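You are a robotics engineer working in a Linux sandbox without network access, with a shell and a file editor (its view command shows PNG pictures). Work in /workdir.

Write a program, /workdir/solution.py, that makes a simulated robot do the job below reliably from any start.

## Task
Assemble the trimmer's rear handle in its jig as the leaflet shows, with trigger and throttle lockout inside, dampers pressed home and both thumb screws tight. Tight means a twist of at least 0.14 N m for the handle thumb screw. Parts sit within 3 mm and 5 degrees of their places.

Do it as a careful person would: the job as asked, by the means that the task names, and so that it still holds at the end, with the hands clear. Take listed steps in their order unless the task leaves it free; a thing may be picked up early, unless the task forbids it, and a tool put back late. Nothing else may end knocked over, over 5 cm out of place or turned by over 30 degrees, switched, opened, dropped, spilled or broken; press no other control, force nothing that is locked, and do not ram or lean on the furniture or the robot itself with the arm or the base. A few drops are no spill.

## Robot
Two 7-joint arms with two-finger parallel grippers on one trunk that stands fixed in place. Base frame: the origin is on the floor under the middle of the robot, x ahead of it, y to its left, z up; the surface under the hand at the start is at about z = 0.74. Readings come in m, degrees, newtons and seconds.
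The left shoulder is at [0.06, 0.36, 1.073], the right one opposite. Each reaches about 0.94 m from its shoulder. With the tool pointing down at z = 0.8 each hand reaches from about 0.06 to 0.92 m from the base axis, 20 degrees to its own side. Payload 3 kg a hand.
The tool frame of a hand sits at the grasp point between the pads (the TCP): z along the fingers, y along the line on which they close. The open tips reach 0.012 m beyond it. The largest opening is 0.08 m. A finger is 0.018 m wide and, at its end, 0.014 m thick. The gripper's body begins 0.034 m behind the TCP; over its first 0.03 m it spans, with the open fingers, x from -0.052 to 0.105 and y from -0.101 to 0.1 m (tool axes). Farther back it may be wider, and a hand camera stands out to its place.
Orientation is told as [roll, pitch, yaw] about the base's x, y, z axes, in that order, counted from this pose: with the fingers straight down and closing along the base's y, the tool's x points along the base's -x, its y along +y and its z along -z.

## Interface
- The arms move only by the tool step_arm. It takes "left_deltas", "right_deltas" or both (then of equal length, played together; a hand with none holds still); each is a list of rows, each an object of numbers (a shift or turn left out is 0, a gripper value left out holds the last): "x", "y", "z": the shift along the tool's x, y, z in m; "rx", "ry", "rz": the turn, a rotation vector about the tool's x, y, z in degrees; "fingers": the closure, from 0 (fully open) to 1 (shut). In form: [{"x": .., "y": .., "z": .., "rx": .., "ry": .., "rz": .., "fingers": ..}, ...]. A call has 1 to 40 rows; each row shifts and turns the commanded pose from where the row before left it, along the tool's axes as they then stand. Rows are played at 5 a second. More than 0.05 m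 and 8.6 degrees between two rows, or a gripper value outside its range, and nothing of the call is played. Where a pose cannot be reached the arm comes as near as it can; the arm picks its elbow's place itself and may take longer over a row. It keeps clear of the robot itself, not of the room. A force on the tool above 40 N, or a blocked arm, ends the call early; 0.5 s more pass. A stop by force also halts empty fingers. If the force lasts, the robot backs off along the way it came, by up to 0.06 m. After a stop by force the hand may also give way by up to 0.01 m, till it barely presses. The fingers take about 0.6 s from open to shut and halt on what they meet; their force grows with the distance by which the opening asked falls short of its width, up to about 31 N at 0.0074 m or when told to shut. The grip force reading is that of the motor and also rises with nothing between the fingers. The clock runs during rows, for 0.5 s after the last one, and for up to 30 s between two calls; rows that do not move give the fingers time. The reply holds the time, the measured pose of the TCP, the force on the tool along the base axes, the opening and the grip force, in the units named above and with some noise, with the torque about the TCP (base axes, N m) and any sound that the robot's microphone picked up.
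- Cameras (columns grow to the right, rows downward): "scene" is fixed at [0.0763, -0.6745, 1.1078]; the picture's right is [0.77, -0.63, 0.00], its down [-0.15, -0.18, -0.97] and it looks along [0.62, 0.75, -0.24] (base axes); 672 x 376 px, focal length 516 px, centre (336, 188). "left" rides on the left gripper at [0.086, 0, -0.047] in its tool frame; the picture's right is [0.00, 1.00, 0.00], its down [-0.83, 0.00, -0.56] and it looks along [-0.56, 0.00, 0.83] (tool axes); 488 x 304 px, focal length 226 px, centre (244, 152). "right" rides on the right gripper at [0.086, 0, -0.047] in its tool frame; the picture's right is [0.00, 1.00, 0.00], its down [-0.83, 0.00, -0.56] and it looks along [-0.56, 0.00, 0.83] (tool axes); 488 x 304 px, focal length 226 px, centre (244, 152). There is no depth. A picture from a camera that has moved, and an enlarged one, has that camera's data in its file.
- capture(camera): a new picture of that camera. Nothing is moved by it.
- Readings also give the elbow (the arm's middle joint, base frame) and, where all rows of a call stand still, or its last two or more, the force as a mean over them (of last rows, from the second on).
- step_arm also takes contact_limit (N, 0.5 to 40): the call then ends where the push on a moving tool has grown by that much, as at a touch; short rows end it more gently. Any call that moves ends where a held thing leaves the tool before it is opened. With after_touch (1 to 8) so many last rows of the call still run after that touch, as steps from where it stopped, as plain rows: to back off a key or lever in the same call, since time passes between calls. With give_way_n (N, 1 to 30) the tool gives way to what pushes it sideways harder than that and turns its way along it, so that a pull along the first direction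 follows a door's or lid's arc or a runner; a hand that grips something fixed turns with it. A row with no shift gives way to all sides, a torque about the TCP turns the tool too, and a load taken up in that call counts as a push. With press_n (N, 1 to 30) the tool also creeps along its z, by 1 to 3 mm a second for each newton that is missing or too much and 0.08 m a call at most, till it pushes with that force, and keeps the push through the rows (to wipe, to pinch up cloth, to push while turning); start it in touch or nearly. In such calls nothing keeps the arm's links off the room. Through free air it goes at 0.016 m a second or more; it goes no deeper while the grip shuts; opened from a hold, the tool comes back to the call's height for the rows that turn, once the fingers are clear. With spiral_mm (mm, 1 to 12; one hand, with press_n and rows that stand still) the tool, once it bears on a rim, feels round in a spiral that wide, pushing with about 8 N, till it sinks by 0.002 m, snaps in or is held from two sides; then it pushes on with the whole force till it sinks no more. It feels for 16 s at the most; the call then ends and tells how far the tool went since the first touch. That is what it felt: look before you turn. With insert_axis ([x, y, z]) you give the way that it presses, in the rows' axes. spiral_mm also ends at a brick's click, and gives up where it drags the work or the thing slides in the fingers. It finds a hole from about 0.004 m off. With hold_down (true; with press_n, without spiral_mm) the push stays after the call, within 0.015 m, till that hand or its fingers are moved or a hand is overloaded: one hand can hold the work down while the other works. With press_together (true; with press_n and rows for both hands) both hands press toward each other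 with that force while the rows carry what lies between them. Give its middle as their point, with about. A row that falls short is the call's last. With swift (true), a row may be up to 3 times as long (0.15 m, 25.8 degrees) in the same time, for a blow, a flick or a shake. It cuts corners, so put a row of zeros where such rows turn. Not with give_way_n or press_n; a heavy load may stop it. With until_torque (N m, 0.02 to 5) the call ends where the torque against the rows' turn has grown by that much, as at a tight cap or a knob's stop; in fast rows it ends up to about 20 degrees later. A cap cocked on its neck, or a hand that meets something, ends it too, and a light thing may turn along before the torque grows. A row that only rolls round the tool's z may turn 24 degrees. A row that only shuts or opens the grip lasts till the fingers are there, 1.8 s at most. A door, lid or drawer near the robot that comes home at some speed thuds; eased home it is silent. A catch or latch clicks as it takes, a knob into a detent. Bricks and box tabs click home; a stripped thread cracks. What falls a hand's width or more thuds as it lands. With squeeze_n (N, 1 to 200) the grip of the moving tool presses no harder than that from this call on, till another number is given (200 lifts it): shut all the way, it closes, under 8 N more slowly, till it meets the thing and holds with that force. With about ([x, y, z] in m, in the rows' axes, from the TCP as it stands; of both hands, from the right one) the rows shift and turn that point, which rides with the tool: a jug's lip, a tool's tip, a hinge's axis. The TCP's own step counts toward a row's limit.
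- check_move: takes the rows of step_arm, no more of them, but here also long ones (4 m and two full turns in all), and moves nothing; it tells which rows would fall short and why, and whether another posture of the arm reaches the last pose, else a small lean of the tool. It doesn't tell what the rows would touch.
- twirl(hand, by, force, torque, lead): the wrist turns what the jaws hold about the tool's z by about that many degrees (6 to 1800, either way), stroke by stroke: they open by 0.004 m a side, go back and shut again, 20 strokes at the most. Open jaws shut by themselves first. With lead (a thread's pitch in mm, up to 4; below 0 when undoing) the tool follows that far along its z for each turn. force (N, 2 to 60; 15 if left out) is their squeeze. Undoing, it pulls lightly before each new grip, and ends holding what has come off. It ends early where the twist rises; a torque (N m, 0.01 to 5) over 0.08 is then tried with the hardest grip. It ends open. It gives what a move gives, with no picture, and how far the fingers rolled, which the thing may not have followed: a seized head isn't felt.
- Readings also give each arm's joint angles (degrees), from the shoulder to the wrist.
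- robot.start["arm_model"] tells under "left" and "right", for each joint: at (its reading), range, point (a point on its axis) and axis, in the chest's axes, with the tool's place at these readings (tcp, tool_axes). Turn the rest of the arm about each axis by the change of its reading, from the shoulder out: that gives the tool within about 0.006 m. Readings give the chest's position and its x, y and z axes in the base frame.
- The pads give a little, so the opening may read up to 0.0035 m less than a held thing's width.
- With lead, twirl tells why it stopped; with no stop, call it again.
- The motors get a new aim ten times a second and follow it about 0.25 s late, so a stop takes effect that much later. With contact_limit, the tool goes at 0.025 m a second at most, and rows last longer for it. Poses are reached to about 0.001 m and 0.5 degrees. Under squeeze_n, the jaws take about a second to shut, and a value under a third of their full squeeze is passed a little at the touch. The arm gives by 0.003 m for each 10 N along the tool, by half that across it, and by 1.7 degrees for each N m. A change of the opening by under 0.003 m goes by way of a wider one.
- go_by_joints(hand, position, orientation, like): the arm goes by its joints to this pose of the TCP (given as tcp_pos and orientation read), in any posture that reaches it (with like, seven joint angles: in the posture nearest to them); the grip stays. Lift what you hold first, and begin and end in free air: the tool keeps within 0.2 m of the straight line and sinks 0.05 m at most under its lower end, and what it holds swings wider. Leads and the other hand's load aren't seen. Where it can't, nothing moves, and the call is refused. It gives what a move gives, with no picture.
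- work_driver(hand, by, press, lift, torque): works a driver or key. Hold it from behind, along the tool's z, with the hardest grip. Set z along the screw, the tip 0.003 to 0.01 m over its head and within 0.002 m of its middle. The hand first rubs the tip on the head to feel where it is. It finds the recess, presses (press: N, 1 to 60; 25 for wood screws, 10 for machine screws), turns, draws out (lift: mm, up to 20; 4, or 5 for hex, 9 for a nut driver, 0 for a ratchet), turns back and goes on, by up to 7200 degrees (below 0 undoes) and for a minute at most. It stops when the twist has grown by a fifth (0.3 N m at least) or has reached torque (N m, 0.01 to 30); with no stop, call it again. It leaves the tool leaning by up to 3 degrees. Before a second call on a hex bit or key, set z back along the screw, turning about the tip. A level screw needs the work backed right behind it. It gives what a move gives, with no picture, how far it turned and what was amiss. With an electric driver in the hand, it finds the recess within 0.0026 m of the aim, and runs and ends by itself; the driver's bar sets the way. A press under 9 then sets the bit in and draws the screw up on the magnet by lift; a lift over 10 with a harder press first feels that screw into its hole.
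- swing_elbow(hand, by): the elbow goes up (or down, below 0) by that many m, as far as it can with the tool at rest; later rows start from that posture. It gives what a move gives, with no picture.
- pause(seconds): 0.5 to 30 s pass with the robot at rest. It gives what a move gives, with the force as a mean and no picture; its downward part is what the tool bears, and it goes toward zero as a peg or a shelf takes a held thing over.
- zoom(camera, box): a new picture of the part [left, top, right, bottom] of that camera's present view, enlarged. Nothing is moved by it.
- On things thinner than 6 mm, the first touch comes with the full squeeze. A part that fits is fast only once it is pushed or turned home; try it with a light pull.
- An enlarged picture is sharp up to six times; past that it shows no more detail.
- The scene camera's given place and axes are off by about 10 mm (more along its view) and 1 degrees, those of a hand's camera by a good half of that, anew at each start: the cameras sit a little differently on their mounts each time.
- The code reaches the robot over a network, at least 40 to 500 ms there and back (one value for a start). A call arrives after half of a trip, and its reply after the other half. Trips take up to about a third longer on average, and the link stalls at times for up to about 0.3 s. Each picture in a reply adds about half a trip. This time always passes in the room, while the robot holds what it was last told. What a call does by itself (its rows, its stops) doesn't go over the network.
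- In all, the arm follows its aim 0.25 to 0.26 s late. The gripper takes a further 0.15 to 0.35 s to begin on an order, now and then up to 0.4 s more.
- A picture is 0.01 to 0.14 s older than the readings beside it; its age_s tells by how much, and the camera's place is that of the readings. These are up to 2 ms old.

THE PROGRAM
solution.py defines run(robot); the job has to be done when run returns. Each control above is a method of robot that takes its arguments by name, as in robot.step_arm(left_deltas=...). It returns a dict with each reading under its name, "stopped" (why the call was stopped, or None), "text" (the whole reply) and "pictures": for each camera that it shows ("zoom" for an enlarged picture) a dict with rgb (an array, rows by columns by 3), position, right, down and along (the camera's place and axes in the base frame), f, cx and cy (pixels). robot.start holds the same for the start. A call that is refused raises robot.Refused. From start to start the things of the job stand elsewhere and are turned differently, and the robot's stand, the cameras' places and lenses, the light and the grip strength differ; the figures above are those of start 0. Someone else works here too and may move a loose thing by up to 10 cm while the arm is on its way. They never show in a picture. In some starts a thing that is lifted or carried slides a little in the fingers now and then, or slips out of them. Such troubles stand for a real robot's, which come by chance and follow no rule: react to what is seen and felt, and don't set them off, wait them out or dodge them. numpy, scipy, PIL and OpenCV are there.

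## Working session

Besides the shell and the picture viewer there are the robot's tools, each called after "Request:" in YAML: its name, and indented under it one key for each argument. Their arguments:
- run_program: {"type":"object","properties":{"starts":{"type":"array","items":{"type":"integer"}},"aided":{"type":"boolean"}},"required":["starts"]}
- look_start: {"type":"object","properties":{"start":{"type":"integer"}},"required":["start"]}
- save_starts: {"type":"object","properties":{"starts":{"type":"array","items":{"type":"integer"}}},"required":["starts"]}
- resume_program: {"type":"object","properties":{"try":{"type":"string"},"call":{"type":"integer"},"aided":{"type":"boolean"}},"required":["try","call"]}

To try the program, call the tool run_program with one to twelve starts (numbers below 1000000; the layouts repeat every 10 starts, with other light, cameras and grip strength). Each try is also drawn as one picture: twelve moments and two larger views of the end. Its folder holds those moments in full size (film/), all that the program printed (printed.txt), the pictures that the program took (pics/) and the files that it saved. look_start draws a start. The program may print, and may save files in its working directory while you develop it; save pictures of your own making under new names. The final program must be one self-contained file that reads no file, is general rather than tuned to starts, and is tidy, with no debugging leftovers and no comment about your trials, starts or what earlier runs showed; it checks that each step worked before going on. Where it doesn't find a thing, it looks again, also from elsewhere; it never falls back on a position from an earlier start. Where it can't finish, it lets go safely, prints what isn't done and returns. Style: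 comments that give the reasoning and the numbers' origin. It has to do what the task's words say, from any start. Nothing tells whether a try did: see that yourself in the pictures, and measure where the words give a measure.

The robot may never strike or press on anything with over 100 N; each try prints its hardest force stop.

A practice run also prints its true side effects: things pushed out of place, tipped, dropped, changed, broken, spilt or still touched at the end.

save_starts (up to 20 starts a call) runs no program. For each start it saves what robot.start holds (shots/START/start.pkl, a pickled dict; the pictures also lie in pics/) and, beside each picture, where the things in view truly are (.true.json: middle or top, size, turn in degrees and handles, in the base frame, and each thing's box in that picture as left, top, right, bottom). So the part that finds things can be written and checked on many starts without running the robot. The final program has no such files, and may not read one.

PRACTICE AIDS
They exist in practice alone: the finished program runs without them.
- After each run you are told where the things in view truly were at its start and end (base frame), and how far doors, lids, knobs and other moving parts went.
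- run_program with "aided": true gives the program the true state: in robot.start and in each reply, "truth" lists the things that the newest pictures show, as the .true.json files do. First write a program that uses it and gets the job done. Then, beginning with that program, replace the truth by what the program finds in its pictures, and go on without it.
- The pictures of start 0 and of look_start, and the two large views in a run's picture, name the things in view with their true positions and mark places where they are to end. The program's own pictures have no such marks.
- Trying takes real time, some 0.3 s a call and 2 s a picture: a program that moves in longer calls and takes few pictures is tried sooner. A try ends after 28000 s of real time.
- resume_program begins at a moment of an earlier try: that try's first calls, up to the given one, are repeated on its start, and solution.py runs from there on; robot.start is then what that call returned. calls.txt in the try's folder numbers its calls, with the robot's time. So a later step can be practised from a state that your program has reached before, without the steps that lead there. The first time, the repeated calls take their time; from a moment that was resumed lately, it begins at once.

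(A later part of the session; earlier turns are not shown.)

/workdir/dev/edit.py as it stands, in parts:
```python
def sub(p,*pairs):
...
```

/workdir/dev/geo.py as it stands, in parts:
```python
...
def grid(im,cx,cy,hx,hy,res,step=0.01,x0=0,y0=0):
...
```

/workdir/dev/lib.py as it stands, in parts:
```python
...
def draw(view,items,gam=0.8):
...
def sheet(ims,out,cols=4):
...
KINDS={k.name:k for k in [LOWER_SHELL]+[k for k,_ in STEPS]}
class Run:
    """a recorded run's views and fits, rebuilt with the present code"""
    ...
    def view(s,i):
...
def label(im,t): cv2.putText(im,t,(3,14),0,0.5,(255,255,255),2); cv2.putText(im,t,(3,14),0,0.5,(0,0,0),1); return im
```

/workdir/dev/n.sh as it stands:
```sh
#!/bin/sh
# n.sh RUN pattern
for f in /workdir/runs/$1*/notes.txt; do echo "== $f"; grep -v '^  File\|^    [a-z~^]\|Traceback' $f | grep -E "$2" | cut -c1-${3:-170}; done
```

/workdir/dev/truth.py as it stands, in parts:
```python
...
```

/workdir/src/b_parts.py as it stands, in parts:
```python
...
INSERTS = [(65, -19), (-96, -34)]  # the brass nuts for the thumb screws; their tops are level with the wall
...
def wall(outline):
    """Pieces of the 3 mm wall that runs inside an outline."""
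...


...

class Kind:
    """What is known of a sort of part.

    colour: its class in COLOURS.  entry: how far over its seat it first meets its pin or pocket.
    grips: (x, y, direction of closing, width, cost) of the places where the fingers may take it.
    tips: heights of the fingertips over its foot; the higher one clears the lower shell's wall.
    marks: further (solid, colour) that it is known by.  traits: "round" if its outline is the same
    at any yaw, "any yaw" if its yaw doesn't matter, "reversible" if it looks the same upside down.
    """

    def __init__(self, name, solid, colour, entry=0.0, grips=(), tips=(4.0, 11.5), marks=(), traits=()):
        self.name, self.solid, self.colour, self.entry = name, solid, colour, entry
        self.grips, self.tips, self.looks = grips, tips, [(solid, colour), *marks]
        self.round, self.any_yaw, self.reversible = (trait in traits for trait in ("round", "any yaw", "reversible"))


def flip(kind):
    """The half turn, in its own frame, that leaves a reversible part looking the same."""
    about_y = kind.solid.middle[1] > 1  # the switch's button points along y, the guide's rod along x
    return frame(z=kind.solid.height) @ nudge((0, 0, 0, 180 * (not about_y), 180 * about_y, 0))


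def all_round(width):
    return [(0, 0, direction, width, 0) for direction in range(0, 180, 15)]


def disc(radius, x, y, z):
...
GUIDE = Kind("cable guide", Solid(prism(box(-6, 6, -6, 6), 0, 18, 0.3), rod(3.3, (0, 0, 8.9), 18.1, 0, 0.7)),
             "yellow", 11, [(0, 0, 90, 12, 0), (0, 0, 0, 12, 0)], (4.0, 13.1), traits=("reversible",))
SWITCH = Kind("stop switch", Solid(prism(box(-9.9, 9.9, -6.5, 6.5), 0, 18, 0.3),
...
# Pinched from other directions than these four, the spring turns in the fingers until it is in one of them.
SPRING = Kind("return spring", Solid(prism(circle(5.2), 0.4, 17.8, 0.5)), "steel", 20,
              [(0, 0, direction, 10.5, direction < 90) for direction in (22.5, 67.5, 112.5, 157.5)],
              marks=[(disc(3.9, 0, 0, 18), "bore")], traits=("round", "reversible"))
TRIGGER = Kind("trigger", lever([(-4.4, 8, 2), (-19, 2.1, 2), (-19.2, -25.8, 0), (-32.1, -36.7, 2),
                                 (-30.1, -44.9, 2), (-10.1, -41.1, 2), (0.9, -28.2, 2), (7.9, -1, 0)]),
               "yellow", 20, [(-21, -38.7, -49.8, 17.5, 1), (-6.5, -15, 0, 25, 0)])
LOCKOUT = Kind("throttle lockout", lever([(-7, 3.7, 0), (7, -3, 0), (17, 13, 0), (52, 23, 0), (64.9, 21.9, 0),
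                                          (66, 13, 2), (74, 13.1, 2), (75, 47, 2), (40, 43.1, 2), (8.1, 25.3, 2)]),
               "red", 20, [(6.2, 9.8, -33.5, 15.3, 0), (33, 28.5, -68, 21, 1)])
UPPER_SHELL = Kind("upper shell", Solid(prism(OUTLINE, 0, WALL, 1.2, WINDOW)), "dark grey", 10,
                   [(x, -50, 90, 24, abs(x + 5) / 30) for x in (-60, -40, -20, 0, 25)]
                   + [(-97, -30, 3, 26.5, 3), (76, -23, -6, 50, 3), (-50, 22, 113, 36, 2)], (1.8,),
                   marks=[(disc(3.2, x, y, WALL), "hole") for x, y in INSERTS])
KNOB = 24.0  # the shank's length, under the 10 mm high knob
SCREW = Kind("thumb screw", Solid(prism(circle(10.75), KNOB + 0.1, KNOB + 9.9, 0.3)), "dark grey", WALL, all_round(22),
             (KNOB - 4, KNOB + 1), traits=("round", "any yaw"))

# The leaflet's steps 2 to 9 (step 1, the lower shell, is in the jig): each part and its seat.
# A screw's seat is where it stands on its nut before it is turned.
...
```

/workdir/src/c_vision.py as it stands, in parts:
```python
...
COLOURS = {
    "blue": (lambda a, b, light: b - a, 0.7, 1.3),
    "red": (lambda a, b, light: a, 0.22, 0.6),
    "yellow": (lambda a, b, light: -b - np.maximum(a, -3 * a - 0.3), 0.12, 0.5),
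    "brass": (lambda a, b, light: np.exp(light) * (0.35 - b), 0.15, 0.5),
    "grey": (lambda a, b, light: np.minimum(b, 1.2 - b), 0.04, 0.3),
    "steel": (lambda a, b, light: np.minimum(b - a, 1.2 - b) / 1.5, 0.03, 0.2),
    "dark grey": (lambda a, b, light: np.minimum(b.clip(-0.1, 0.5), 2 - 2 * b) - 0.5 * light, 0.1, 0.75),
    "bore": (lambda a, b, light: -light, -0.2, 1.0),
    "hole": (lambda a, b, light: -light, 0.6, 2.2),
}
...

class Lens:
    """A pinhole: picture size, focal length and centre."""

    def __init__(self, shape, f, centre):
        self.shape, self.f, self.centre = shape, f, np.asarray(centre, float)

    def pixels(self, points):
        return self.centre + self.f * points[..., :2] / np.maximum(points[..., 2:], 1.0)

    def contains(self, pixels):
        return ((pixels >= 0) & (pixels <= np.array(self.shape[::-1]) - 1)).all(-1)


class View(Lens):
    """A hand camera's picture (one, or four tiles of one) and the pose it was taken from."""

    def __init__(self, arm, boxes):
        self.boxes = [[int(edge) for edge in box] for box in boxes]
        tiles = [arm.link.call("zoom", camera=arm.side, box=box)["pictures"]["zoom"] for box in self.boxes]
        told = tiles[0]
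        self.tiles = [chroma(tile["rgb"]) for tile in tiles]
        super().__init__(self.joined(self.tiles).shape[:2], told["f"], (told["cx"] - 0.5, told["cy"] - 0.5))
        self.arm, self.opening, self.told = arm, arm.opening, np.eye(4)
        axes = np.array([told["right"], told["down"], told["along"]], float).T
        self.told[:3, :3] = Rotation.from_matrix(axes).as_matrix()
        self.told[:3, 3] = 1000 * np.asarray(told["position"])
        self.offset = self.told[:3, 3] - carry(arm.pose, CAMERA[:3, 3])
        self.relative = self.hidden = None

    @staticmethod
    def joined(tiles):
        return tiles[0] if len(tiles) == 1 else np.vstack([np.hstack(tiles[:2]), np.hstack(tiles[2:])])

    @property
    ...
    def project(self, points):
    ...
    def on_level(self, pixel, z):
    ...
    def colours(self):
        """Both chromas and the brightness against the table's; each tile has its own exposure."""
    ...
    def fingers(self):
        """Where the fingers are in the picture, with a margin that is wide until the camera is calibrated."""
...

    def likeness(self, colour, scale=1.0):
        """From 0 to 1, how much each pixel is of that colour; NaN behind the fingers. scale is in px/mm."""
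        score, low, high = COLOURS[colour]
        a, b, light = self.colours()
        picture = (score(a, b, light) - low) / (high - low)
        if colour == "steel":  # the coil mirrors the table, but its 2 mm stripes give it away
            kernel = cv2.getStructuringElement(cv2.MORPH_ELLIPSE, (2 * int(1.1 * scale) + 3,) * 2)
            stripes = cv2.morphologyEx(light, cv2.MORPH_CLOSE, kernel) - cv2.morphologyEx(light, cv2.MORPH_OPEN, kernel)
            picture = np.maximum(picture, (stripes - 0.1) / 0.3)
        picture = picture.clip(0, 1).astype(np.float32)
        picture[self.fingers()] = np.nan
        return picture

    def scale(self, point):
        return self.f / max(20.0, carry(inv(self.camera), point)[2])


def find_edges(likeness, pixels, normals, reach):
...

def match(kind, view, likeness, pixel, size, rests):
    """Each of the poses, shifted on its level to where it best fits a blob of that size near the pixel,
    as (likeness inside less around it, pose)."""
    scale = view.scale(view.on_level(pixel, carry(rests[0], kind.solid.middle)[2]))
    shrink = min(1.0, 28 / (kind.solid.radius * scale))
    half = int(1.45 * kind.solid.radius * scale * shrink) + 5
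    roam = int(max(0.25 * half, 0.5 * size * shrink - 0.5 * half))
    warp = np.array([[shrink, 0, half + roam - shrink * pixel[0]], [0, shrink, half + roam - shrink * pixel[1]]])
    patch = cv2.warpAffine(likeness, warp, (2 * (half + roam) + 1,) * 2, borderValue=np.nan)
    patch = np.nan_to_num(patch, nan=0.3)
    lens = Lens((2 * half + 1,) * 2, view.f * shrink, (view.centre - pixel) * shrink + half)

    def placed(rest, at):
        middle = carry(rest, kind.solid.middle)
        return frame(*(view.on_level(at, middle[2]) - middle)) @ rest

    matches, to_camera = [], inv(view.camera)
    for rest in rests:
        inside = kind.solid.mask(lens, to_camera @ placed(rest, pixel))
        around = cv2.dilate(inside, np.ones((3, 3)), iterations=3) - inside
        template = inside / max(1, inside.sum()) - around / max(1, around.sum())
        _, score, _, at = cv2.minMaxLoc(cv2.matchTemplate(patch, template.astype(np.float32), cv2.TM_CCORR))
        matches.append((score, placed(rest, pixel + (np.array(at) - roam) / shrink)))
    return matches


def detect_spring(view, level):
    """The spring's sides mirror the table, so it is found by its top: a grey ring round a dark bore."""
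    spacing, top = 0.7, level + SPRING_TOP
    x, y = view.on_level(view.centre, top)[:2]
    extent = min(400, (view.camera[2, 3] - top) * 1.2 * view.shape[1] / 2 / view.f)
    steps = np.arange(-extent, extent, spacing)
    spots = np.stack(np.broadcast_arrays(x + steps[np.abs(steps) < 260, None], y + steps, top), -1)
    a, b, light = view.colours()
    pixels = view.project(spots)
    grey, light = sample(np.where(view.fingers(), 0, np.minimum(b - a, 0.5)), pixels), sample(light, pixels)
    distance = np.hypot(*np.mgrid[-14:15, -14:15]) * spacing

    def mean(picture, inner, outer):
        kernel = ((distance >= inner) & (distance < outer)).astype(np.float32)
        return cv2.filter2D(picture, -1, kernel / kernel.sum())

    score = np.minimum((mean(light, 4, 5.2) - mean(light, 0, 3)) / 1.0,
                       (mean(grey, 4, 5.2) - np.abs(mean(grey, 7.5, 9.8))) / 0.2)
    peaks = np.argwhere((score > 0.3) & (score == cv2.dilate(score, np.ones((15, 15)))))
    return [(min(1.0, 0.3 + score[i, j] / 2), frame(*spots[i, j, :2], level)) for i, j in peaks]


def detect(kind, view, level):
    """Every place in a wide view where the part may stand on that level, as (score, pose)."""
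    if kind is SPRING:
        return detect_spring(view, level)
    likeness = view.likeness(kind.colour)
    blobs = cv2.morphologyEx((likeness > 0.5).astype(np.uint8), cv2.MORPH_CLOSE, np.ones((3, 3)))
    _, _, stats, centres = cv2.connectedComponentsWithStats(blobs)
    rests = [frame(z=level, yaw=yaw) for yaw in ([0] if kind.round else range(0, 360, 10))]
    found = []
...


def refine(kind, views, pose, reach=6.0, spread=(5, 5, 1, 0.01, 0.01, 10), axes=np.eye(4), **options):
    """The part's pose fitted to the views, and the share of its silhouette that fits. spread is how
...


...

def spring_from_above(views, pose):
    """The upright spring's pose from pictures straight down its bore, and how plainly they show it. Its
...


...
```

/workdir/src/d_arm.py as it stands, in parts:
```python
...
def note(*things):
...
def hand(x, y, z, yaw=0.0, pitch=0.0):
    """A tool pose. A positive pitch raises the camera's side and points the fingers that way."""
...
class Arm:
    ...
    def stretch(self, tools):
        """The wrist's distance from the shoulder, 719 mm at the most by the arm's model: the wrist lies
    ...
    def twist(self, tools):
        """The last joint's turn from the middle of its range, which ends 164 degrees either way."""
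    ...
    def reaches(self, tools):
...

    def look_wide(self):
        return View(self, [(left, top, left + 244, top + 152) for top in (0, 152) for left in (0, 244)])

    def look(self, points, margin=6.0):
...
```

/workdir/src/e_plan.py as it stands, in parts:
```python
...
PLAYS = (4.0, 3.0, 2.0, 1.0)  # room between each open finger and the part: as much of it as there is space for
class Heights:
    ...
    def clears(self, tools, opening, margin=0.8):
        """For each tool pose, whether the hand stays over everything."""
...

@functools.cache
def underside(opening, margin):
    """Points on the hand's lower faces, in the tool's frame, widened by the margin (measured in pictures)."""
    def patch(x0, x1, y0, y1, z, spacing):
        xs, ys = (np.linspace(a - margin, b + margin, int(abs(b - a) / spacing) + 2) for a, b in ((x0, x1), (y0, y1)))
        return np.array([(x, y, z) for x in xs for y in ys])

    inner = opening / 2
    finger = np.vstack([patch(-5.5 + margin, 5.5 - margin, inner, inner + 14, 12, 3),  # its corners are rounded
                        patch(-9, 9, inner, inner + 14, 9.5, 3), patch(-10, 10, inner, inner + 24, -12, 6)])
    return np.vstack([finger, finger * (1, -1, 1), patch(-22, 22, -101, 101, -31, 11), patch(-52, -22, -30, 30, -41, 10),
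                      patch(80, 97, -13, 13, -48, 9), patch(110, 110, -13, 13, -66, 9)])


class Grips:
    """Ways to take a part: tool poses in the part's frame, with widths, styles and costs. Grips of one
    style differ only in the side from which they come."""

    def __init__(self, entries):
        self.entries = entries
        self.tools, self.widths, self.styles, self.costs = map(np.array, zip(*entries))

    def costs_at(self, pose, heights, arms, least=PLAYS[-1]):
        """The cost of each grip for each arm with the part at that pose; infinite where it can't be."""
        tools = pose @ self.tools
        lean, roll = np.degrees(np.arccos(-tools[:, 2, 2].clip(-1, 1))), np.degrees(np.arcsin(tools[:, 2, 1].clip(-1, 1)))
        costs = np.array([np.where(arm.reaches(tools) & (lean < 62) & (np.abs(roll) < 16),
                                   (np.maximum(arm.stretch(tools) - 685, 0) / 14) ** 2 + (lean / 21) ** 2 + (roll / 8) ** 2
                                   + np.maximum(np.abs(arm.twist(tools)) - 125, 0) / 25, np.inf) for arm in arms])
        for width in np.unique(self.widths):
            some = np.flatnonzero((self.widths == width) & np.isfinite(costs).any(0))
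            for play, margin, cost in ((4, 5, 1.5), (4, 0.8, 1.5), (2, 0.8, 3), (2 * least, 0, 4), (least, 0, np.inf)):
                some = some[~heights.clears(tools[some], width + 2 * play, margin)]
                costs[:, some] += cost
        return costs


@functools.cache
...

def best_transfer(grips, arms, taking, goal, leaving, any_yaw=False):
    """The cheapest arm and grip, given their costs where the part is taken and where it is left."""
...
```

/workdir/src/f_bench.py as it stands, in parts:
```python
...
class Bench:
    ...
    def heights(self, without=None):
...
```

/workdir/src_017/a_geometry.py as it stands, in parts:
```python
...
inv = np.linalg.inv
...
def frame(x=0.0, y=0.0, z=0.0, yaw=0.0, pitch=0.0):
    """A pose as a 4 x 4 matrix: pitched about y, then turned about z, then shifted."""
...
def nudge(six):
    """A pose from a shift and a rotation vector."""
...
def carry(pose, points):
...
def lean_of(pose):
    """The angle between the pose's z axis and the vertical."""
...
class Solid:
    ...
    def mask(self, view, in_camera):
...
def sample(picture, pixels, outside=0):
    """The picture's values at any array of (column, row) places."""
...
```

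```bash
cd /workdir/dev; ./py slips.py 018; ./n.sh 018 "calibrated|felt|pressed|unwind|plan trigger.*cost|sits (trig|upp|ret)" 140; for s in 1 3; do python3 truth.py 018_start$s trigger 200-500 | awk '{printf "%s %s%s%s%s | ",$1,$4,$5,$6,$7}'; echo; done
```

```text
018_start1 133 SLID cable guide pitch 30.00 +6s [599, -42, 788] [(600, -41, 749, 60.0, 1)]  
018_start1 150 SLID cable guide pitch 6.00 +8s [749, -95, 810] [(750, -103, 779, -89.0, 1)]  
018_start1 grips 11
018_start2 158 SLIP stop switch pitch -12.00 +2s [746, -371, 840] [(714, -402, 751, -2.0, 90)]  stopped in row 9 (right hand): the held thing left
018_start2 185 SLIP stop switch pitch -23.40 +5s [651, -299, 789] [(692, -272, 751, -71.0, 90)]  
018_start2 250 SLID stop switch pitch 12.00 +7s [852, -279, 808] [(858, -284, 779, -135.0, 1)]  
018_start2 337 SLIP throttle lockout pitch -0.00 +5s [663, 2, 840] [(658, 26, 749, -146.0, 0)]  stopped in row 22 (left hand): the held thing left
018_start2 372 SLIP throttle lockout pitch 12.00 +5s [848, -154, 822] [(799, -143, 773, -104.0, 20)]  stopped in row 21 (right hand): the held thing lef
018_start2 grips 11
018_start3 grips 11
== /workdir/runs/018_start1/notes.txt
 48 calibrated right [2.68 -1.68 0.73 -1.18 0.03 0.39] [768.96 -4.32 750.46 0 0 -90.02] 0.76
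 51     pressed 4 {} [-1.8, -0.9, 3.4] None 
 53   felt -1.74
 53 calibrated right [2.89 -0.57 -0.69 -1.1 -0.03 0.41] [768.8 -4.41 752.19 0 0 -90.05] 0.76
 71 calibrated left [2.39 -2.62 -7.81 -0.02 -0.03 -0.01] [769.08 -4.33 750.1 0 0 -89.85] 0.84
 71 calibrated left [2.25 -1.54 -9.78 0.02 -0.02 0.14] [768.89 -4.33 752.19 0 0 -89.99] 0.83
114     pressed 12 {} [-2.3, 1.1, 12.0] snap 
182     pressed 12 {'spiral_mm': 3} [-0.3, 0.2, 1.8] None d): it sank and bears again, or is held from two sides; the commanded pose is now 
216   sits return spring [0.27 0.55 -0] -0.03 time 349.60
216 plan trigger left direct cost 6.97 pitch -12.00 -12.00 yaw 40.20 grip [-22.4 -39.88 24.38] stretch 511.94 685.03
219 plan trigger left direct cost 5.84 pitch -12.00 -12.00 yaw 40.20 grip [-22.4 -39.88 24.38] stretch 513.32 685.03
238   sits trigger [-0.74 0.09 1.67] 0.55 time 393.00
243   sits return spring [-0.35 0.65 0] 0.19 time 405.30
267   sits trigger [-0.64 -0.31 1.67] 1.14 time 444.30
272   sits return spring [-0.31 0.87 0] 1.38 time 457.00
300   sits upper shell [0.56 0.11 1.09] -0.04 time 506.40
339     pressed 4 {} [-2.7, -1.5, 5.6] None 
341   felt 5.99
357     pressed 12 {'spiral_mm': 3} [0.1, -0.3, -0.3] None d): it sank and bears again, or is held from two sides; the commanded pose is now
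376     pressed 4 {} [-1.1, 0.2, 4.2] None 
378   felt 5.80
== /workdir/runs/018_start2/notes.txt
 50 calibrated right [-3.38 1.08 3.44 -0.09 -0.03 0.13] [818.96 -204.23 752.01 -0 -0 -89.98] 0.48
 53     pressed 4 {} [-0.1, 2.8, 2.9] None 
 54   felt -0.09
 54 calibrated right [-3.39 1.14 3.36 -0.09 -0.03 0.14] [818.96 -204.23 752.1 -0 -0 -89.98] 0.48
 68 calibrated left [0.87 0.86 -5 -0.08 0.1 0.6] [819.12 -204.29 750.96 -0 -0 -89.94] 0.85
 68 calibrated left [0.86 1.57 -6.14 -0.03 0.09 0.65] [818.62 -204 752.09 -0 -0 -90.02] 0.83
 96     pressed 25 {} [-13.8, -1.7, 25.7] snap 
 98   felt -0.40
118     pressed 12 {} [-3.7, -2.9, 13.1] snap 
295   sits return spring [0.27 -0.05 0] -2.28 time 525.50
295 plan trigger right direct cost 6.96 pitch 6.00 6.00 yaw 40.20 grip [-20.32 -38.12 24.01] stretch 689.37 697.97
297 plan trigger right direct cost 6.14 pitch 6.00 6.00 yaw 40.20 grip [-20.32 -38.12 24.01] stretch 689.16 697.97
318   sits trigger [0.3 0.2 0.86] -0.11 time 569.70
322   sits return spring [0.02 -0.14 0] -2.24 time 575.60
== /workdir/runs/018_start3/notes.txt
 52 calibrated right [2.76 -3.82 5 0.34 -0.02 0.01] [769.2 -153.97 751.47 -0 -0 -89.96] 0.87
 55     pressed 4 {} [-2.3, -1.7, 5.0] None 
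 56   felt -0.73
 56 calibrated right [2.82 -3.34 4.34 0.39 -0.03 0.03] [769.16 -154.02 752.2 -0 -0 -89.99] 0.88
 71 calibrated left [0.57 0.2 2.5 0.12 -0.44 -0.03] [769.14 -153.97 750.38 -0 -0 -89.98] 0.81
 71 calibrated left [0.8 1.41 0.78 0.2 -0.53 0.11] [768.7 -153.65 752.19 -0 -0 -90.16] 0.80
135     pressed 12 {'spiral_mm': 3} [-1.1, 1.0, 2.2] None d): it sank and bears again, or is held from two sides; the commanded pose is now 
196   sits return spring [-0.35 0.32 0] 0.61 time 293.10
196 plan trigger right direct cost 5.48 pitch 0.00 -0.00 yaw -139.80 grip [-21 -38.7 23.5] stretch 564.85 649.72
198 plan trigger right direct cost 4.64 pitch -0.00 -0.00 yaw -139.80 grip [-21 -38.7 23.5] stretch 566.03 649.72
224   sits trigger [0.56 -0.38 0.98] 0.67 time 328.10
228   sits return spring [0.06 0.62 0] 0.58 time 333.70
280   sits trigger [0.43 -0.37 0.98] 1.10 time 406.30
284   sits return spring [-0.13 0.39 0] 0.33 time 412.00
308   sits upper shell [0.08 0.03 0.21] -0.07 time 443.50
332     pressed 12 {'spiral_mm': 3} [8.8, 12.7, 4.4] None 
354     pressed 4 {} [-1.1, 0.6, 3.9] None 
356   felt 5.79
393     pressed 4 {} [-1.8, -0.7, 3.3] None 
395   felt 5.90
200 379,749,6.0,0)] | 223 [(684,379,750,7.0, | 226 [(684,380,773,7.0, | 227 [(785,-32,803,-89.0, | 229 [(787,-32,788,-89.0, | 231 [(787,-33,766,-89.0, | 233 [(787,-33,765,-89.0, | 261 [(788,-32,765,-89.0, | 294 [(788,-33,765,-89.0, | 317 [(787,-34,766,-88.0, | 318 [(787,-34,765,-88.0, | 333 [(789,-34,765,-87.0, | 357 [(788,-33,765,-87.0, | 368 [(788,-33,765,-88.0, | 370 [(789,-32,765,-88.0, | 
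200 [(625,-98,749,156.0, | 204 [(625,-99,750,156.0, | 207 [(625,-98,774,156.0, | 208 [(787,-183,805,-90.0, | 210 [(788,-182,787,-90.0, | 211 [(787,-182,788,-90.0, | 212 [(787,-181,789,-90.0, | 213 [(788,-183,788,-90.0, | 214 [(788,-183,788,-90.0, | 215 [(788,-181,789,-90.0, | 216 [(788,-182,789,-90.0, | 218 [(789,-182,766,-90.0, | 219 [(789,-182,765,-90.0, | 274 [(789,-181,765,-90.0, | 302 [(788,-181,765,-90.0, | 331 [(788,-182,765,-90.0, | 332 [(789,-183,766,-91.0, | 333 [(788,-183,766,-91.0, | 334 [(788,-183,765,-91.0, | 346 [(789,-183,765,-92.0, | 348 [(788,-181,765,-91.0, | 354 [(789,-181,765,-91.0, | 378 [(789,-183,765,-91.0, | 379 [(789,-182,765,-91.0, | 385 [(789,-183,765,-91.0, | 387 [(790,-183,765,-91.0, | 
```

```bash
cd /workdir/dev; ./n.sh 018_start2 "." 190 | awk '$1>=150 && $1<=250 || $1>=335' | grep -v "hold \[\|lower \[\|sits\|share\|measured" | head -80
```

```text
== /workdir/runs/018_start2/notes.txt
150 plan stop switch right direct cost 3.94 pitch -12.00 -12.00 yaw 90.00 grip [-0 -1.94 24.38] stretch 580.93 691.76
155   shut 18.90 38.30 [0.1, -0.6, 0.7]
156   in hand [-0.43 -1.62 -0.46 -0.17 -0.09 1.49] 0.87
158 TROUBLE the part has slipped out of the fingers
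168 stop switch [(0.83, 714, -404, -2)]
168   stray [712.5 -402.5 745.1] 0.98
174   recognise stop switch [(0.46, 3), (0.82, 91), (0.81, 91), (0.82, 91)]
174   located stop switch 0.82 [714.05 -401.92 751.44] lean 90.60 yaw -13.43
174 plan stop switch right via [ 649. -301.] cost 9.98 pitch -23.40 48.00 yaw 90.01 grip [-0.01 8.92 16.73] stretch 589.71 685.44
176 plan stop switch right via [ 649. -301.] cost 9.22 pitch -23.40 48.00 yaw 90.01 grip [-0.01 8.92 16.73] stretch 589.88 685.44
182   shut 19.00 38.20 [0.0, -0.5, -0.8]
183   in hand [-0.03 0.29 2.38 0.29 -0.66 0.18] 0.69
185 TROUBLE the part has slipped out of the fingers
197 stop switch [(0.82, 691, -274, -68)]
197   stray [692.5 -270 745.1] 0.96
203   recognise stop switch [(0.82, 91), (0.84, 92), (0.82, 91)]
203   located stop switch 0.84 [691.72 -271.41 751.47] lean 91.50 yaw -77.25
203 plan stop switch right via [ 651. -251.] cost 9.78 pitch -22.50 48.00 yaw 90.01 grip [-0.01 8.92 16.73] stretch 497.28 510.20
205 plan stop switch right via [ 651. -251.] cost 9.13 pitch -22.50 48.00 yaw 90.01 grip [-0.01 8.92 16.73] stretch 498.44 510.20
211   shut 19.20 37.90 [-0.7, -0.1, -0.3]
212   in hand [-0.09 0.42 0.42 -0.16 0.3 0] 0.84
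233 stop switch [(1.01, 652, -253, 30)]
233   stray [650 -252.5 753.1] 0.90
239   recognise stop switch [(0.92, 1), (0.92, 1), (0.7, 93), (0.61, 82), (0.92, 1), (0.92, 1), (0.92, 1), (0.58, 80), (0.92, 1)]
239   located stop switch 0.92 [649.87 -249.39 749.75] lean 0.56 yaw 30.33
239 plan stop switch right direct cost 4.49 pitch 12.00 12.00 yaw -90.00 grip [0 -1.94 24.38] stretch 540.00 691.76
241 plan stop switch right direct cost 3.64 pitch 12.00 12.00 yaw -90.00 grip [0 -1.94 24.38] stretch 540.62 691.76
246   shut 18.80 37.90 [-0.2, 0.1, 0.0]
247   in hand [0.34 -0.01 -0.12 -0.28 -0.16 0.09] 0.84
250   SLID
335   in hand [0.16 -0.34 -0.1 -0.07 -0.24 0.23] 0.97
337 TROUBLE the part has slipped out of the fingers
349 throttle lockout [(0.94, 675, 62, -145)]
349   stray [640 -2.5 753.1] 0.99
349   stray [675 55 745.1] 0.93
357   recognise throttle lockout [(0.91, 0), (0.91, 0), (0.9, 0), (0.9, 0), (0.9, 1), (0.91, 1), (0.91, 1), (0.9, 0)]
357   located throttle lockout 0.91 [658 26.23 750.15] lean 0.17 yaw -145.57
357 plan throttle lockout right direct cost 4.28 pitch 12.00 12.00 yaw -123.50 grip [5.19 8.27 24.38] stretch 683.50 704.60
362 plan throttle lockout right direct cost 3.50 pitch 12.00 12.00 yaw -123.50 grip [5.19 8.27 24.38] stretch 683.43 704.60
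369   shut 14.50 37.90 [0.2, 0.4, 0.6]
370   in hand [0.33 0.48 0.77 0.23 0.04 -0.11] 0.98
372 TROUBLE the part has slipped out of the fingers
384 throttle lockout []
384   stray [810 -177.5 761.1] 0.95
384   stray [790 -110 779.09] 0.94
390   recognise throttle lockout [(0.14, 8), (0.36, 16)]
390   located throttle lockout 0.36 [800.51 -169.12 767.94] lean 16.26 yaw -127.64
396   recognise throttle lockout [(0.12, 6), (0.4, 16), (0.4, 16), (0.4, 17), (0.36, 8), (0.3, 66), (0.4, 17), (0.36, 2), (0.28, 45)]
396   located throttle lockout 0.40 [787.64 -119.24 774.65] lean 16.52 yaw -83.81
402   recognise throttle lockout [(0.0, 0), (0.14, 18), (0.14, 18), (0.1, 0), (0.08, 15), (0.1, 36), (0.1, 18), (0.1, 18)]
402   located throttle lockout 0.14 [850.7 -174.72 764.47] lean 17.74 yaw 158.47
436 throttle lockout []
436   stray [802.5 -175 757.1] 0.98
436   stray [795 -112.5 774.1] 0.89
443   recognise throttle lockout [(0.14, 6), (0.36, 20), (0.37, 19), (0.35, 14), (0.42, 161), (0.36, 17)]
443   located throttle lockout 0.42 [800.43 -169.23 768.21] lean 161.32 yaw -70.96
449   recognise throttle lockout [(0.16, 29), (0.39, 15), (0.39, 13), (0.39, 15), (0.39, 13), (0.35, 5), (0.4, 17), (0.34, 4), (0.35, 3)]
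449   located throttle lockout 0.40 [788.11 -119.83 774.43] lean 16.97 yaw -84.02
483 throttle lockout []
483   stray [795 -112.5 774.1] 0.99
483   stray [800 -177.5 757.1] 0.92
```

```bash
cd /workdir/dev; cat > rs.py <<'E'
# rs.py RUN lo-hi [n]: the recognise fits' views with overlays
from lib import *
r=Run(sys.argv[1]); lo,hi=map(int,sys.argv[2].split('-')); ims=[]
for name,vs,p0,a,k,(p,share),who in r.fits:
    if who=='recognise' and lo<=r.meta['views'][vs[0]][1][-1]<=hi:
        for v in vs:
            V=r.view(v); ims.append(label(cv2.resize(draw(V,[(KINDS[name],p)],0.7),(488,304),interpolation=cv2.INTER_AREA),f'{V.call} v{v} {share:.2f} lean {lean_of(p):.0f}'))
sheet(ims[:int(sys.argv[3]) if len(sys.argv)>3 else 12],'a',3)
E
./py rs.py 018_start2 373-420 9
```

```text
(no output)
```

View /workdir/pics/a.png

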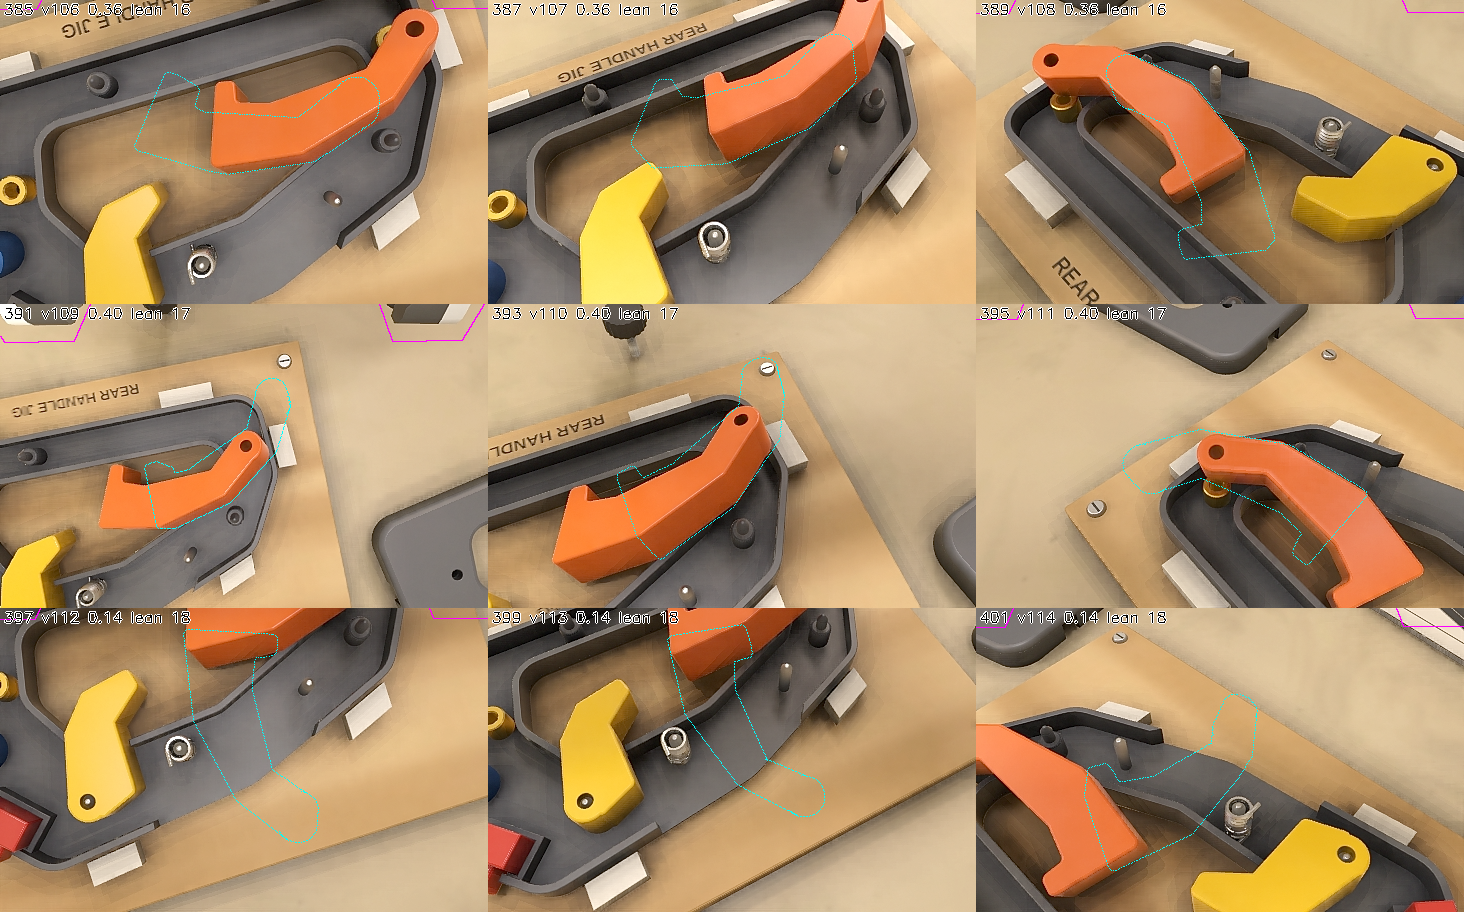

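```bash
cd /workdir/dev; cat > /tmp/p.py <<'E'
from lib import *
ims=[]
for run in ['018_start1','018_start3']:
    r=Run(run)
    for name,vs,p0,a,k,(p,share),who in r.fits:
        if (name=='upper shell' and who=='sits'):
            for v in vs: ims.append(r.view(v).rgb[::-1,::-1])
    f=[f for f in r.fits if f[0]=='thumb screw' and f[6] in('measure','check')]
    ims+= [r.view(f[0][1][0]).rgb[::-1,::-1], r.view(f[-1][1][0]).rgb[::-1,::-1]]
r=Run('017_start9')
for f in [f for f in r.fits if f[0]=='return spring' and f[6]=='measure'][:1]: ims.append(r.view(f[1][0]).rgb[::-1,::-1])
r=Run('018_start2')
for f in [f for f in r.fits if f[0]=='return spring' and f[6] in('check','take')][:3]: ims.append(r.view(f[1][0]).rgb[::-1,::-1])
sheet(ims,'a',4)
E
./py /tmp/p.py
```

```text
(no output)
```

View /workdir/pics/a.png

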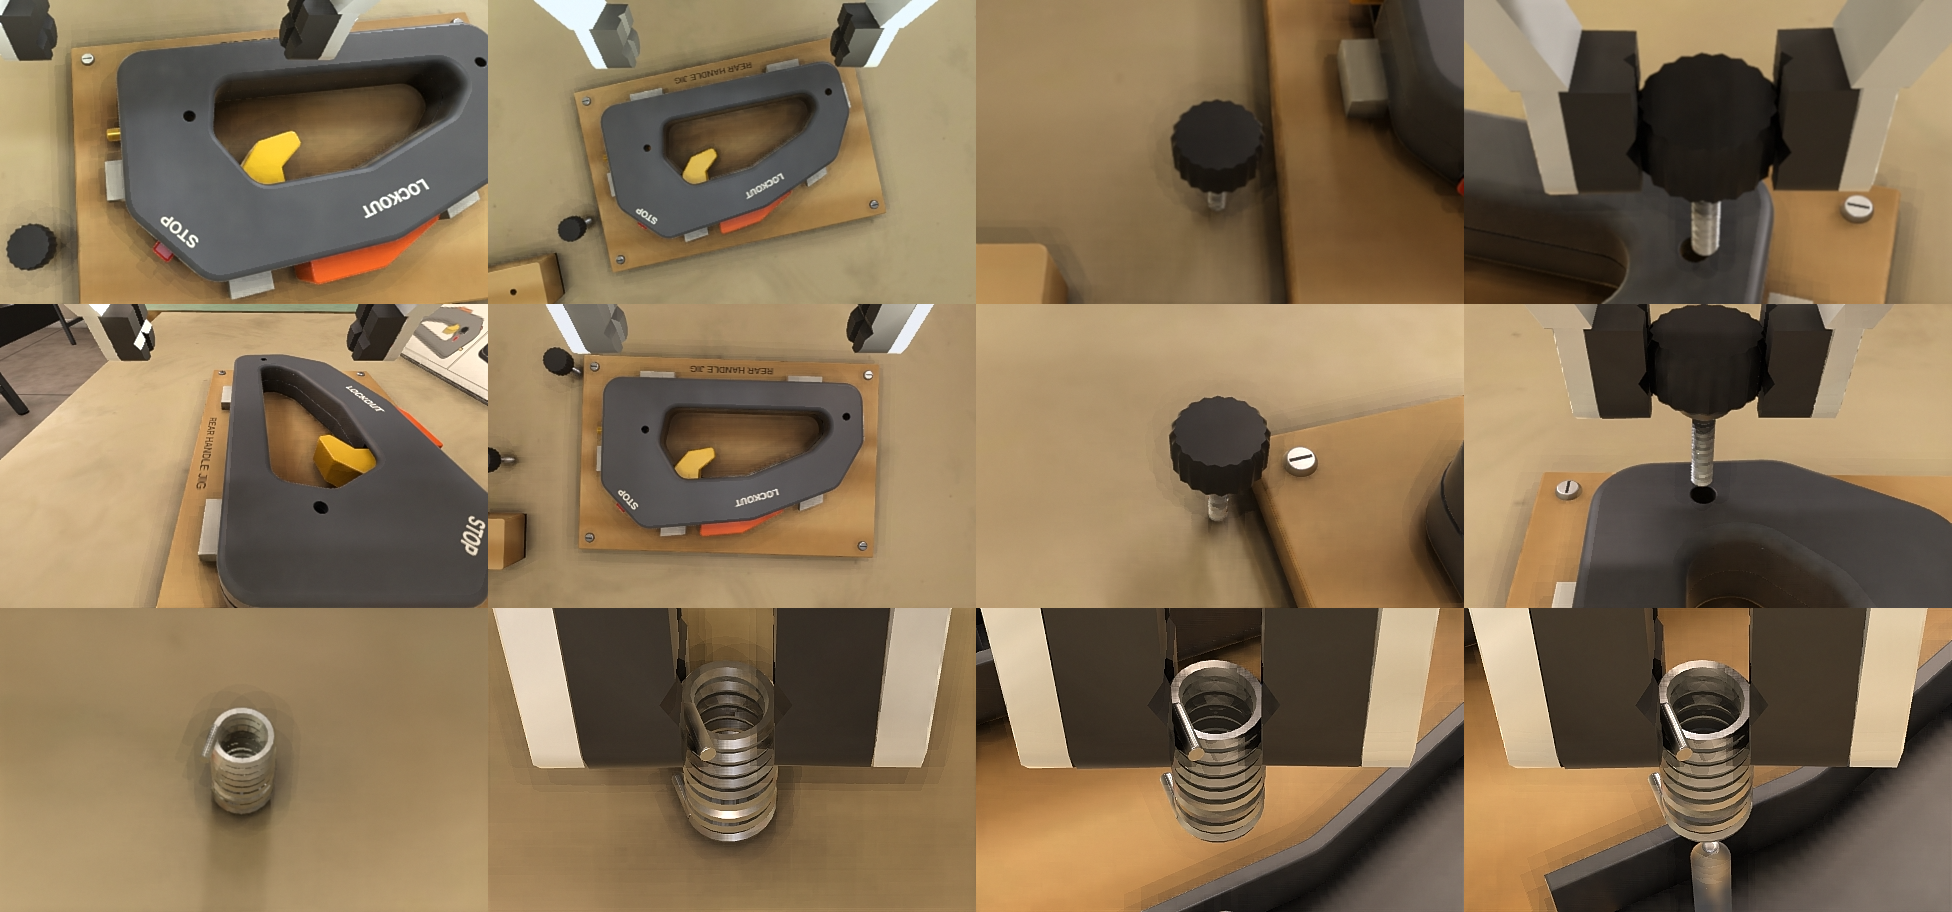

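```bash
cd /workdir/dev; cat > /tmp/e.py <<'E'
from edit import *
# ================= parts
between('b_parts.py','class Kind:','def flip(','''class Kind:
    """What is known of a sort of part.

    colour: its class in COLOURS.  entry: how far over its seat it first meets its pin or pocket.
    grips: (x, y, direction of closing, width, cost) of the places where the fingers may take it.
    tips: heights of the fingertips over its foot; the higher one clears the lower shell's wall.
    marks: further (solid, colour) that it is known by.  traits: "round" if its outline is the same
    at any yaw, "any yaw" if its yaw doesn't matter, "reversible" if it looks the same upside down,
    "flat" if it is much wider than high.
    """

    def __init__(self, name, solid, colour, entry=0.0, grips=(), tips=(4.0, 11.5), marks=(), traits=()):
        self.name, self.solid, self.colour, self.entry = name, solid, colour, entry
        self.grips, self.tips, self.looks = grips, tips, [(solid, colour), *marks]
        self.round, self.any_yaw, self.reversible, self.flat = (
            trait in traits for trait in ("round", "any yaw", "reversible", "flat"))
        self.points = np.vstack([solid.vertices, (0, 0, 0)])  # with a screw's tip


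''')
between('b_parts.py','def flip(','def all_round','')
sub('b_parts.py','''[(0, 0, 90, 12, 0), (0, 0, 0, 12, 0)], (4.0, 13.1), traits''','''[(0, 0, 90, 12, 0), (0, 0, 0, 12, 0), (6.05, 0, 0, 24.1, 8)], (4.0, 13.1), traits''',
'''0.5)), "steel", 20,''','''0.5)), "striped", 20,''',
'''              marks=[(disc(3.9, 0, 0, 18), "bore")], traits=("round", "reversible"))''','''              traits=("round", "reversible"))''',
'''(-6.5, -15, 0, 25, 0)])''','''(-6.5, -15, 0, 25, 0)], traits=("flat",))''',
'''(33, 28.5, -68, 21, 1)])''','''(33, 28.5, -68, 21, 1)], traits=("flat",))''',
'''"hole") for x, y in INSERTS])''','''"hole") for x, y in INSERTS], traits=("flat",))''',
'''traits=("round", "any yaw"))
''','''traits=("round", "any yaw"))
FALLEN_SCREW = Kind(SCREW.name, SCREW.solid, "black", traits=("round",))  # it may lie on the dark grey shell
''')
# ================= vision
sub('c_vision.py',
'''    "steel": (lambda a, b, light: np.minimum(b - a, 1.2 - b) / 1.5, 0.03, 0.2),
''','',
'''    "bore": (lambda a, b, light: -light, -0.2, 1.0),
''','',
'''"""A hand camera's picture (one, or four tiles of one) and the pose it was taken from."""''','''"""A hand camera's picture (one, or a square of tiles) and the pose it was taken from."""''',
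'''        self.relative = self.hidden = None
''','''        self.relative = self.hidden = None
        self.explained = {}  # by colour, where things of that colour are known to be
''',
'''        return tiles[0] if len(tiles) == 1 else np.vstack([np.hstack(tiles[:2]), np.hstack(tiles[2:])])
''','''        n = math.isqrt(len(tiles))
        return np.vstack([np.hstack(tiles[k:k + n]) for k in range(0, n * n, n)])
''')
between('c_vision.py','    def likeness(','    def scale(','''    def likeness(self, colour, scale=1.0):
        """From 0 to 1, how much each pixel is of that colour; NaN behind the fingers and where it is
        explained. scale is in px/mm."""
        a, b, light = self.colours()
        if colour == "striped":
            picture = stripes(light, scale)
        elif colour == "black":  # darker than the shells, whose brightness is taken from the picture if it can be
            shell = light[self.explained["dark grey"]]
            picture = ((np.median(shell) if len(shell) > 0.1 * light.size else -0.8) - light - 0.15) / 0.6
        else:
            score, low, high = COLOURS[colour]
            picture = (score(a, b, light) - low) / (high - low)
        picture = picture.clip(0, 1).astype(np.float32)
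        picture[self.fingers() | self.explained.get(colour, False)] = np.nan
        return picture

''')
sub('c_vision.py','class Lens:','''def stripes(light, scale):
    """How plainly each place is striped at the spring's pitch of 2 mm (a little less when seen aslant).
    The coil mirrors what is round it, so it has no colour of its own."""
    small = cv2.resize(light, None, fx=4 / scale, fy=4 / scale, interpolation=cv2.INTER_AREA)
    fine = (small - cv2.GaussianBlur(small, (0, 0), 3)).clip(-0.05, 0.05)  # cut, so that one hard edge doesn't count
    u, v = np.mgrid[-20:21, -20:21] / 4
    energy = 0
    for angle in np.radians(np.arange(0, 180, 12)):
        along, across = u * math.cos(angle) + v * math.sin(angle), v * math.cos(angle) - u * math.sin(angle)
        window = np.exp(-(along / 2.2) ** 2 / 2 - across ** 2 / 2)
        waves = [(window / window.sum() * wave(2 * np.pi * along / 1.9)).astype(np.float32) for wave in (np.cos, np.sin)]
        energy = np.maximum(energy, np.hypot(*[cv2.filter2D(fine, -1, wave) for wave in waves]))
    return (cv2.resize(energy, light.shape[::-1]) - 0.008) / 0.012


class Lens:''')
between('c_vision.py','def match(kind','def detect_spring','''class Patch(Lens):
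    """A coarse cut-out of a likeness round a point, in which a solid's silhouettes are tried up to roam mm off."""

    def __init__(self, solid, view, likeness, point, roam):
        self.solid, self.to_camera, self.pixel = solid, inv(view.camera), view.project(point)
        scale = min(view.scale(point), 28 / solid.radius)
        self.shrink, self.roam = scale / view.scale(point), int(roam * scale) + 1
        half = int(1.45 * solid.radius * scale) + 5
        warp = np.c_[self.shrink * np.eye(2), half + self.roam - self.shrink * self.pixel]
        self.patch = np.nan_to_num(cv2.warpAffine(likeness, warp, (2 * (half + self.roam) + 1,) * 2, borderValue=np.nan), nan=0.3)
        super().__init__((2 * half + 1,) * 2, view.f * self.shrink, (view.centre - self.pixel) * self.shrink + half)

    def response(self, pose):
        """For each shift of the silhouette, the likeness inside it less that around it."""
        inside = self.solid.mask(self, self.to_camera @ pose)
        around = cv2.dilate(inside, np.ones((3, 3)), iterations=3) - inside
        template = inside / max(1, inside.sum()) - around / max(1, around.sum())
        return cv2.matchTemplate(self.patch, template.astype(np.float32), cv2.TM_CCORR)


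''')
sub('c_vision.py','''    score = np.minimum((mean(light, 4, 5.2) - mean(light, 0, 3)) / 1.0,
                       (mean(grey, 4, 5.2) - np.abs(mean(grey, 7.5, 9.8))) / 0.2)
''','''    # Against table or wood the ring stands out by being grey, against the shell by being light.
    ring_light, ring_grey = mean(light, 4, 5.2), mean(grey, 4, 5.2)
    standing_out = np.maximum(ring_grey - np.abs(mean(grey, 7.5, 9.8)),
                              np.minimum(ring_grey, 0.3 * (ring_light - mean(light, 7.5, 9.8))))
    score = np.minimum(ring_light - mean(light, 0, 3), standing_out / 0.2)
''')
between('c_vision.py','    rests = [frame(z=level','def refine(','''    solid, found = kind.solid, []
    turns = [frame(yaw=yaw) @ frame(*-solid.middle) for yaw in ([0] if kind.round else range(0, 360, 10))]
    for (_, _, width, height, area), pixel in zip(stats[1:], centres[1:]):
        point = view.on_level(pixel, level + solid.middle[2])
        scale = view.scale(point)
        if 0.12 < area / (np.pi * (solid.radius * scale) ** 2) < 2.5:
            roam = max(0.4 * solid.radius, max(width, height) / scale / 2 - 0.8 * solid.radius)
            patch = Patch(solid, view, likeness, point, roam)
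            (_, score, _, at), turn = max(((cv2.minMaxLoc(patch.response(frame(*point) @ turn)), turn) for turn in turns),
                                          key=lambda tried: tried[0][1])
            if score > 0.45:
                found.append((score, frame(*view.on_level(pixel + (np.array(at) - patch.roam) / patch.shrink, point[2])) @ turn))
    return found


''')
between('c_vision.py','@functools.cache\ndef attitudes','def spring_from_above','''@functools.cache
def attitudes(kind):
    """Poses with the part's middle at the origin, some 18 degrees apart, for every way that it can lie.
    The upper shell is too wide to topple, and needs finer steps."""
    step, most = (8, 16) if kind is UPPER_SHELL else (18, 90 if kind.reversible or kind.round else 180)
    return [frame(yaw=heading, pitch=lean) @ frame(yaw=spin) @ frame(*-kind.solid.middle)
            for lean in range(0, most + 1, step)
            for heading in np.linspace(0, 360, max(1, round(360 / step * math.sin(math.radians(lean)))), False)
            for spin in range(0, 1 if kind.round else 360, step)]


def recognise(kind, views, point, heights):
    """The pose that best explains close views from several sides, however the part lies near the point,
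    and how well it does. Every attitude is tried at every spot of a grid, and the best are refined."""
    solid, roam = kind.solid, 8 + 0.5 * kind.solid.radius
    likenesses = [view.likeness(kind.colour, view.scale(point)) for view in views]
    spots = point + np.mgrid[-12:13, -12:13, -12:13].reshape(3, -1).T * roam / 12
    spots = spots[(spots[:, 2] > heights.grid.min() + 3) & (spots[:, 2] < heights.grid.min() + 65)]
    patches = [Patch(solid, view, likeness, point, 1.5 * roam) for view, likeness in zip(views, likenesses)]
    places = [(view.project(spots) - patch.pixel) * patch.shrink + patch.roam for view, patch in zip(views, patches)]
    starts = []
    for attitude in attitudes(kind):
        scores = sum(sample(patch.response(frame(*point) @ attitude), at) for patch, at in zip(patches, places))
        starts.append((scores.max(), frame(*spots[scores.argmax()]) @ attitude))
    fits = []
    for _, pose in sorted(starts, key=first)[-8:]:
        pose, share = refine(kind, views, pose, 3 + 0.06 * solid.radius, (5, 5, 5, 15, 15, 15), heights=heights)
        score = np.mean([Patch(solid, view, likeness, carry(pose, solid.middle), 0).response(pose).max()
                         for view, likeness in zip(views, likenesses)])
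        corners = carry(pose, solid.vertices)
        if corners[:, 2].min() > heights.grid.min() - 3:
            fits.append(((share + score) / 2, pose))
        note('   start', round(_ / len(views), 2), 'share', share, 'score', score, carry(pose, solid.middle), lean_of(pose))
    return max(fits, key=first, default=(0.0, None))


''')
# ================= arm
sub('d_arm.py','''    def look_wide(self):
        return View(self, [(left, top, left + 244, top + 152) for top in (0, 152) for left in (0, 244)])
''','''    def look_wide(self, times=2):
        """The whole picture, enlarged so many times."""
        width, height = 488 // times, 304 // times
        return View(self, [(x, y, x + width, y + height) for y in range(0, 304, height) for x in range(0, 488, width)])
''')
# ================= plan
between('e_plan.py','class Grips:','@functools.cache\ndef upright_grips','''def grip_costs(tools, widths, heights, arms, least=PLAYS[-1], steepest=62):
    """For each arm, the cost of each tool pose at a part of that width; infinite where it can't be."""
    lean, roll = np.degrees(np.arccos(-tools[:, 2, 2].clip(-1, 1))), np.degrees(np.arcsin(tools[:, 2, 1].clip(-1, 1)))
    costs = np.array([np.where(arm.reaches(tools) & (lean < steepest) & (np.abs(roll) < 16),
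                               (np.maximum(arm.stretch(tools) - 685, 0) / 14) ** 2 + (lean / 21) ** 2 + (roll / 8) ** 2
                               + np.maximum(np.abs(arm.twist(tools)) - 125, 0) / 25, np.inf) for arm in arms])
    for width in np.unique(widths):
        some = np.flatnonzero((widths == width) & np.isfinite(costs).any(0))
        for play, margin, cost in ((4, 5, 1.5), (4, 0.8, 1.5), (2, 0.8, 3), (2 * least, 0, 4), (least, 0, np.inf)):
            some = some[~heights.clears(tools[some], width + 2 * play, margin)]
            costs[:, some] += cost
    return costs


class Grips:
    """Ways to take a part: tool poses in the part's frame, with widths, styles and costs. Grips of one
    style differ only in the side from which they come."""

    def __init__(self, entries):
        self.tools, self.widths, self.styles, self.costs = map(np.array, zip(*entries))

    def costs_at(self, pose, heights, arms, least=PLAYS[-1]):
        return grip_costs(pose @ self.tools, self.widths, heights, arms, least)


''')
between('e_plan.py','@functools.cache\ndef toppled_grips','def best_transfer','''@functools.cache
def toppled_grips(kind):
    """For a part that lies or leans: the same pinches, and one across its height, with the tool at any
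    angle about their line and a little to either side, as far as the hand stays clear of the part itself."""
    solid, middle = kind.solid, kind.solid.middle[2]
    edges = solid.vertices[solid.edges[:, :2]]
    outline = np.unique(np.linspace(edges[:, 0], edges[:, 1], 9).reshape(-1, 3).round(), axis=0)
    lines = [(frame(x, y, middle, direction - 90), width, cost)
             for x, y, direction, width, cost in ([(0, 0, 90, kind.grips[0][3], 0)] if kind.round else kind.grips)]
    if kind is not UPPER_SHELL:
        lines += [(frame(x, y, middle) @ nudge((0, 0, 0, 90, 0, 0)), 2 * (solid.height - middle), 1)
                  for x, y, *_ in kind.grips[:2 if kind.flat else 1]]
    entries = []
    for (line, width, cost), side, pitch, depth, aside in itertools.product(
            lines, (0, 180), range(0, 360, 6), (-2, 2, 5.5, 8.5, 11, 14), (0, -4, 4)):
        tool = line @ hand(0, 0, 0, side, pitch) @ frame(aside, 0, -depth)
        x, y, z = np.abs(carry(inv(tool), outline) * (1, 1, 0) + 0).T[:2].tolist() + [carry(inv(tool), outline)[:, 2]]
        x, y = np.array(x), np.array(y)
        between = (x < 9.5) & (z < 12)
        pinched = z[between & (y > width / 2 - 1.2)]
        if len(pinched) and pinched.min() < 8.5 + 3 * kind.round and y[between].max() < width / 2 + 1.5 and z.min() > -29:
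            entries.append((tool, width, 0, min(cost, 3) + (max(depth, 0) / 6) ** 2 + abs(aside) / 4))
    return Grips(entries)


Transfer = collections.namedtuple("Transfer", "cost arm grip width goal held", defaults=[None])


''')
E
./py /tmp/e.py
```

```text
(no output)
```

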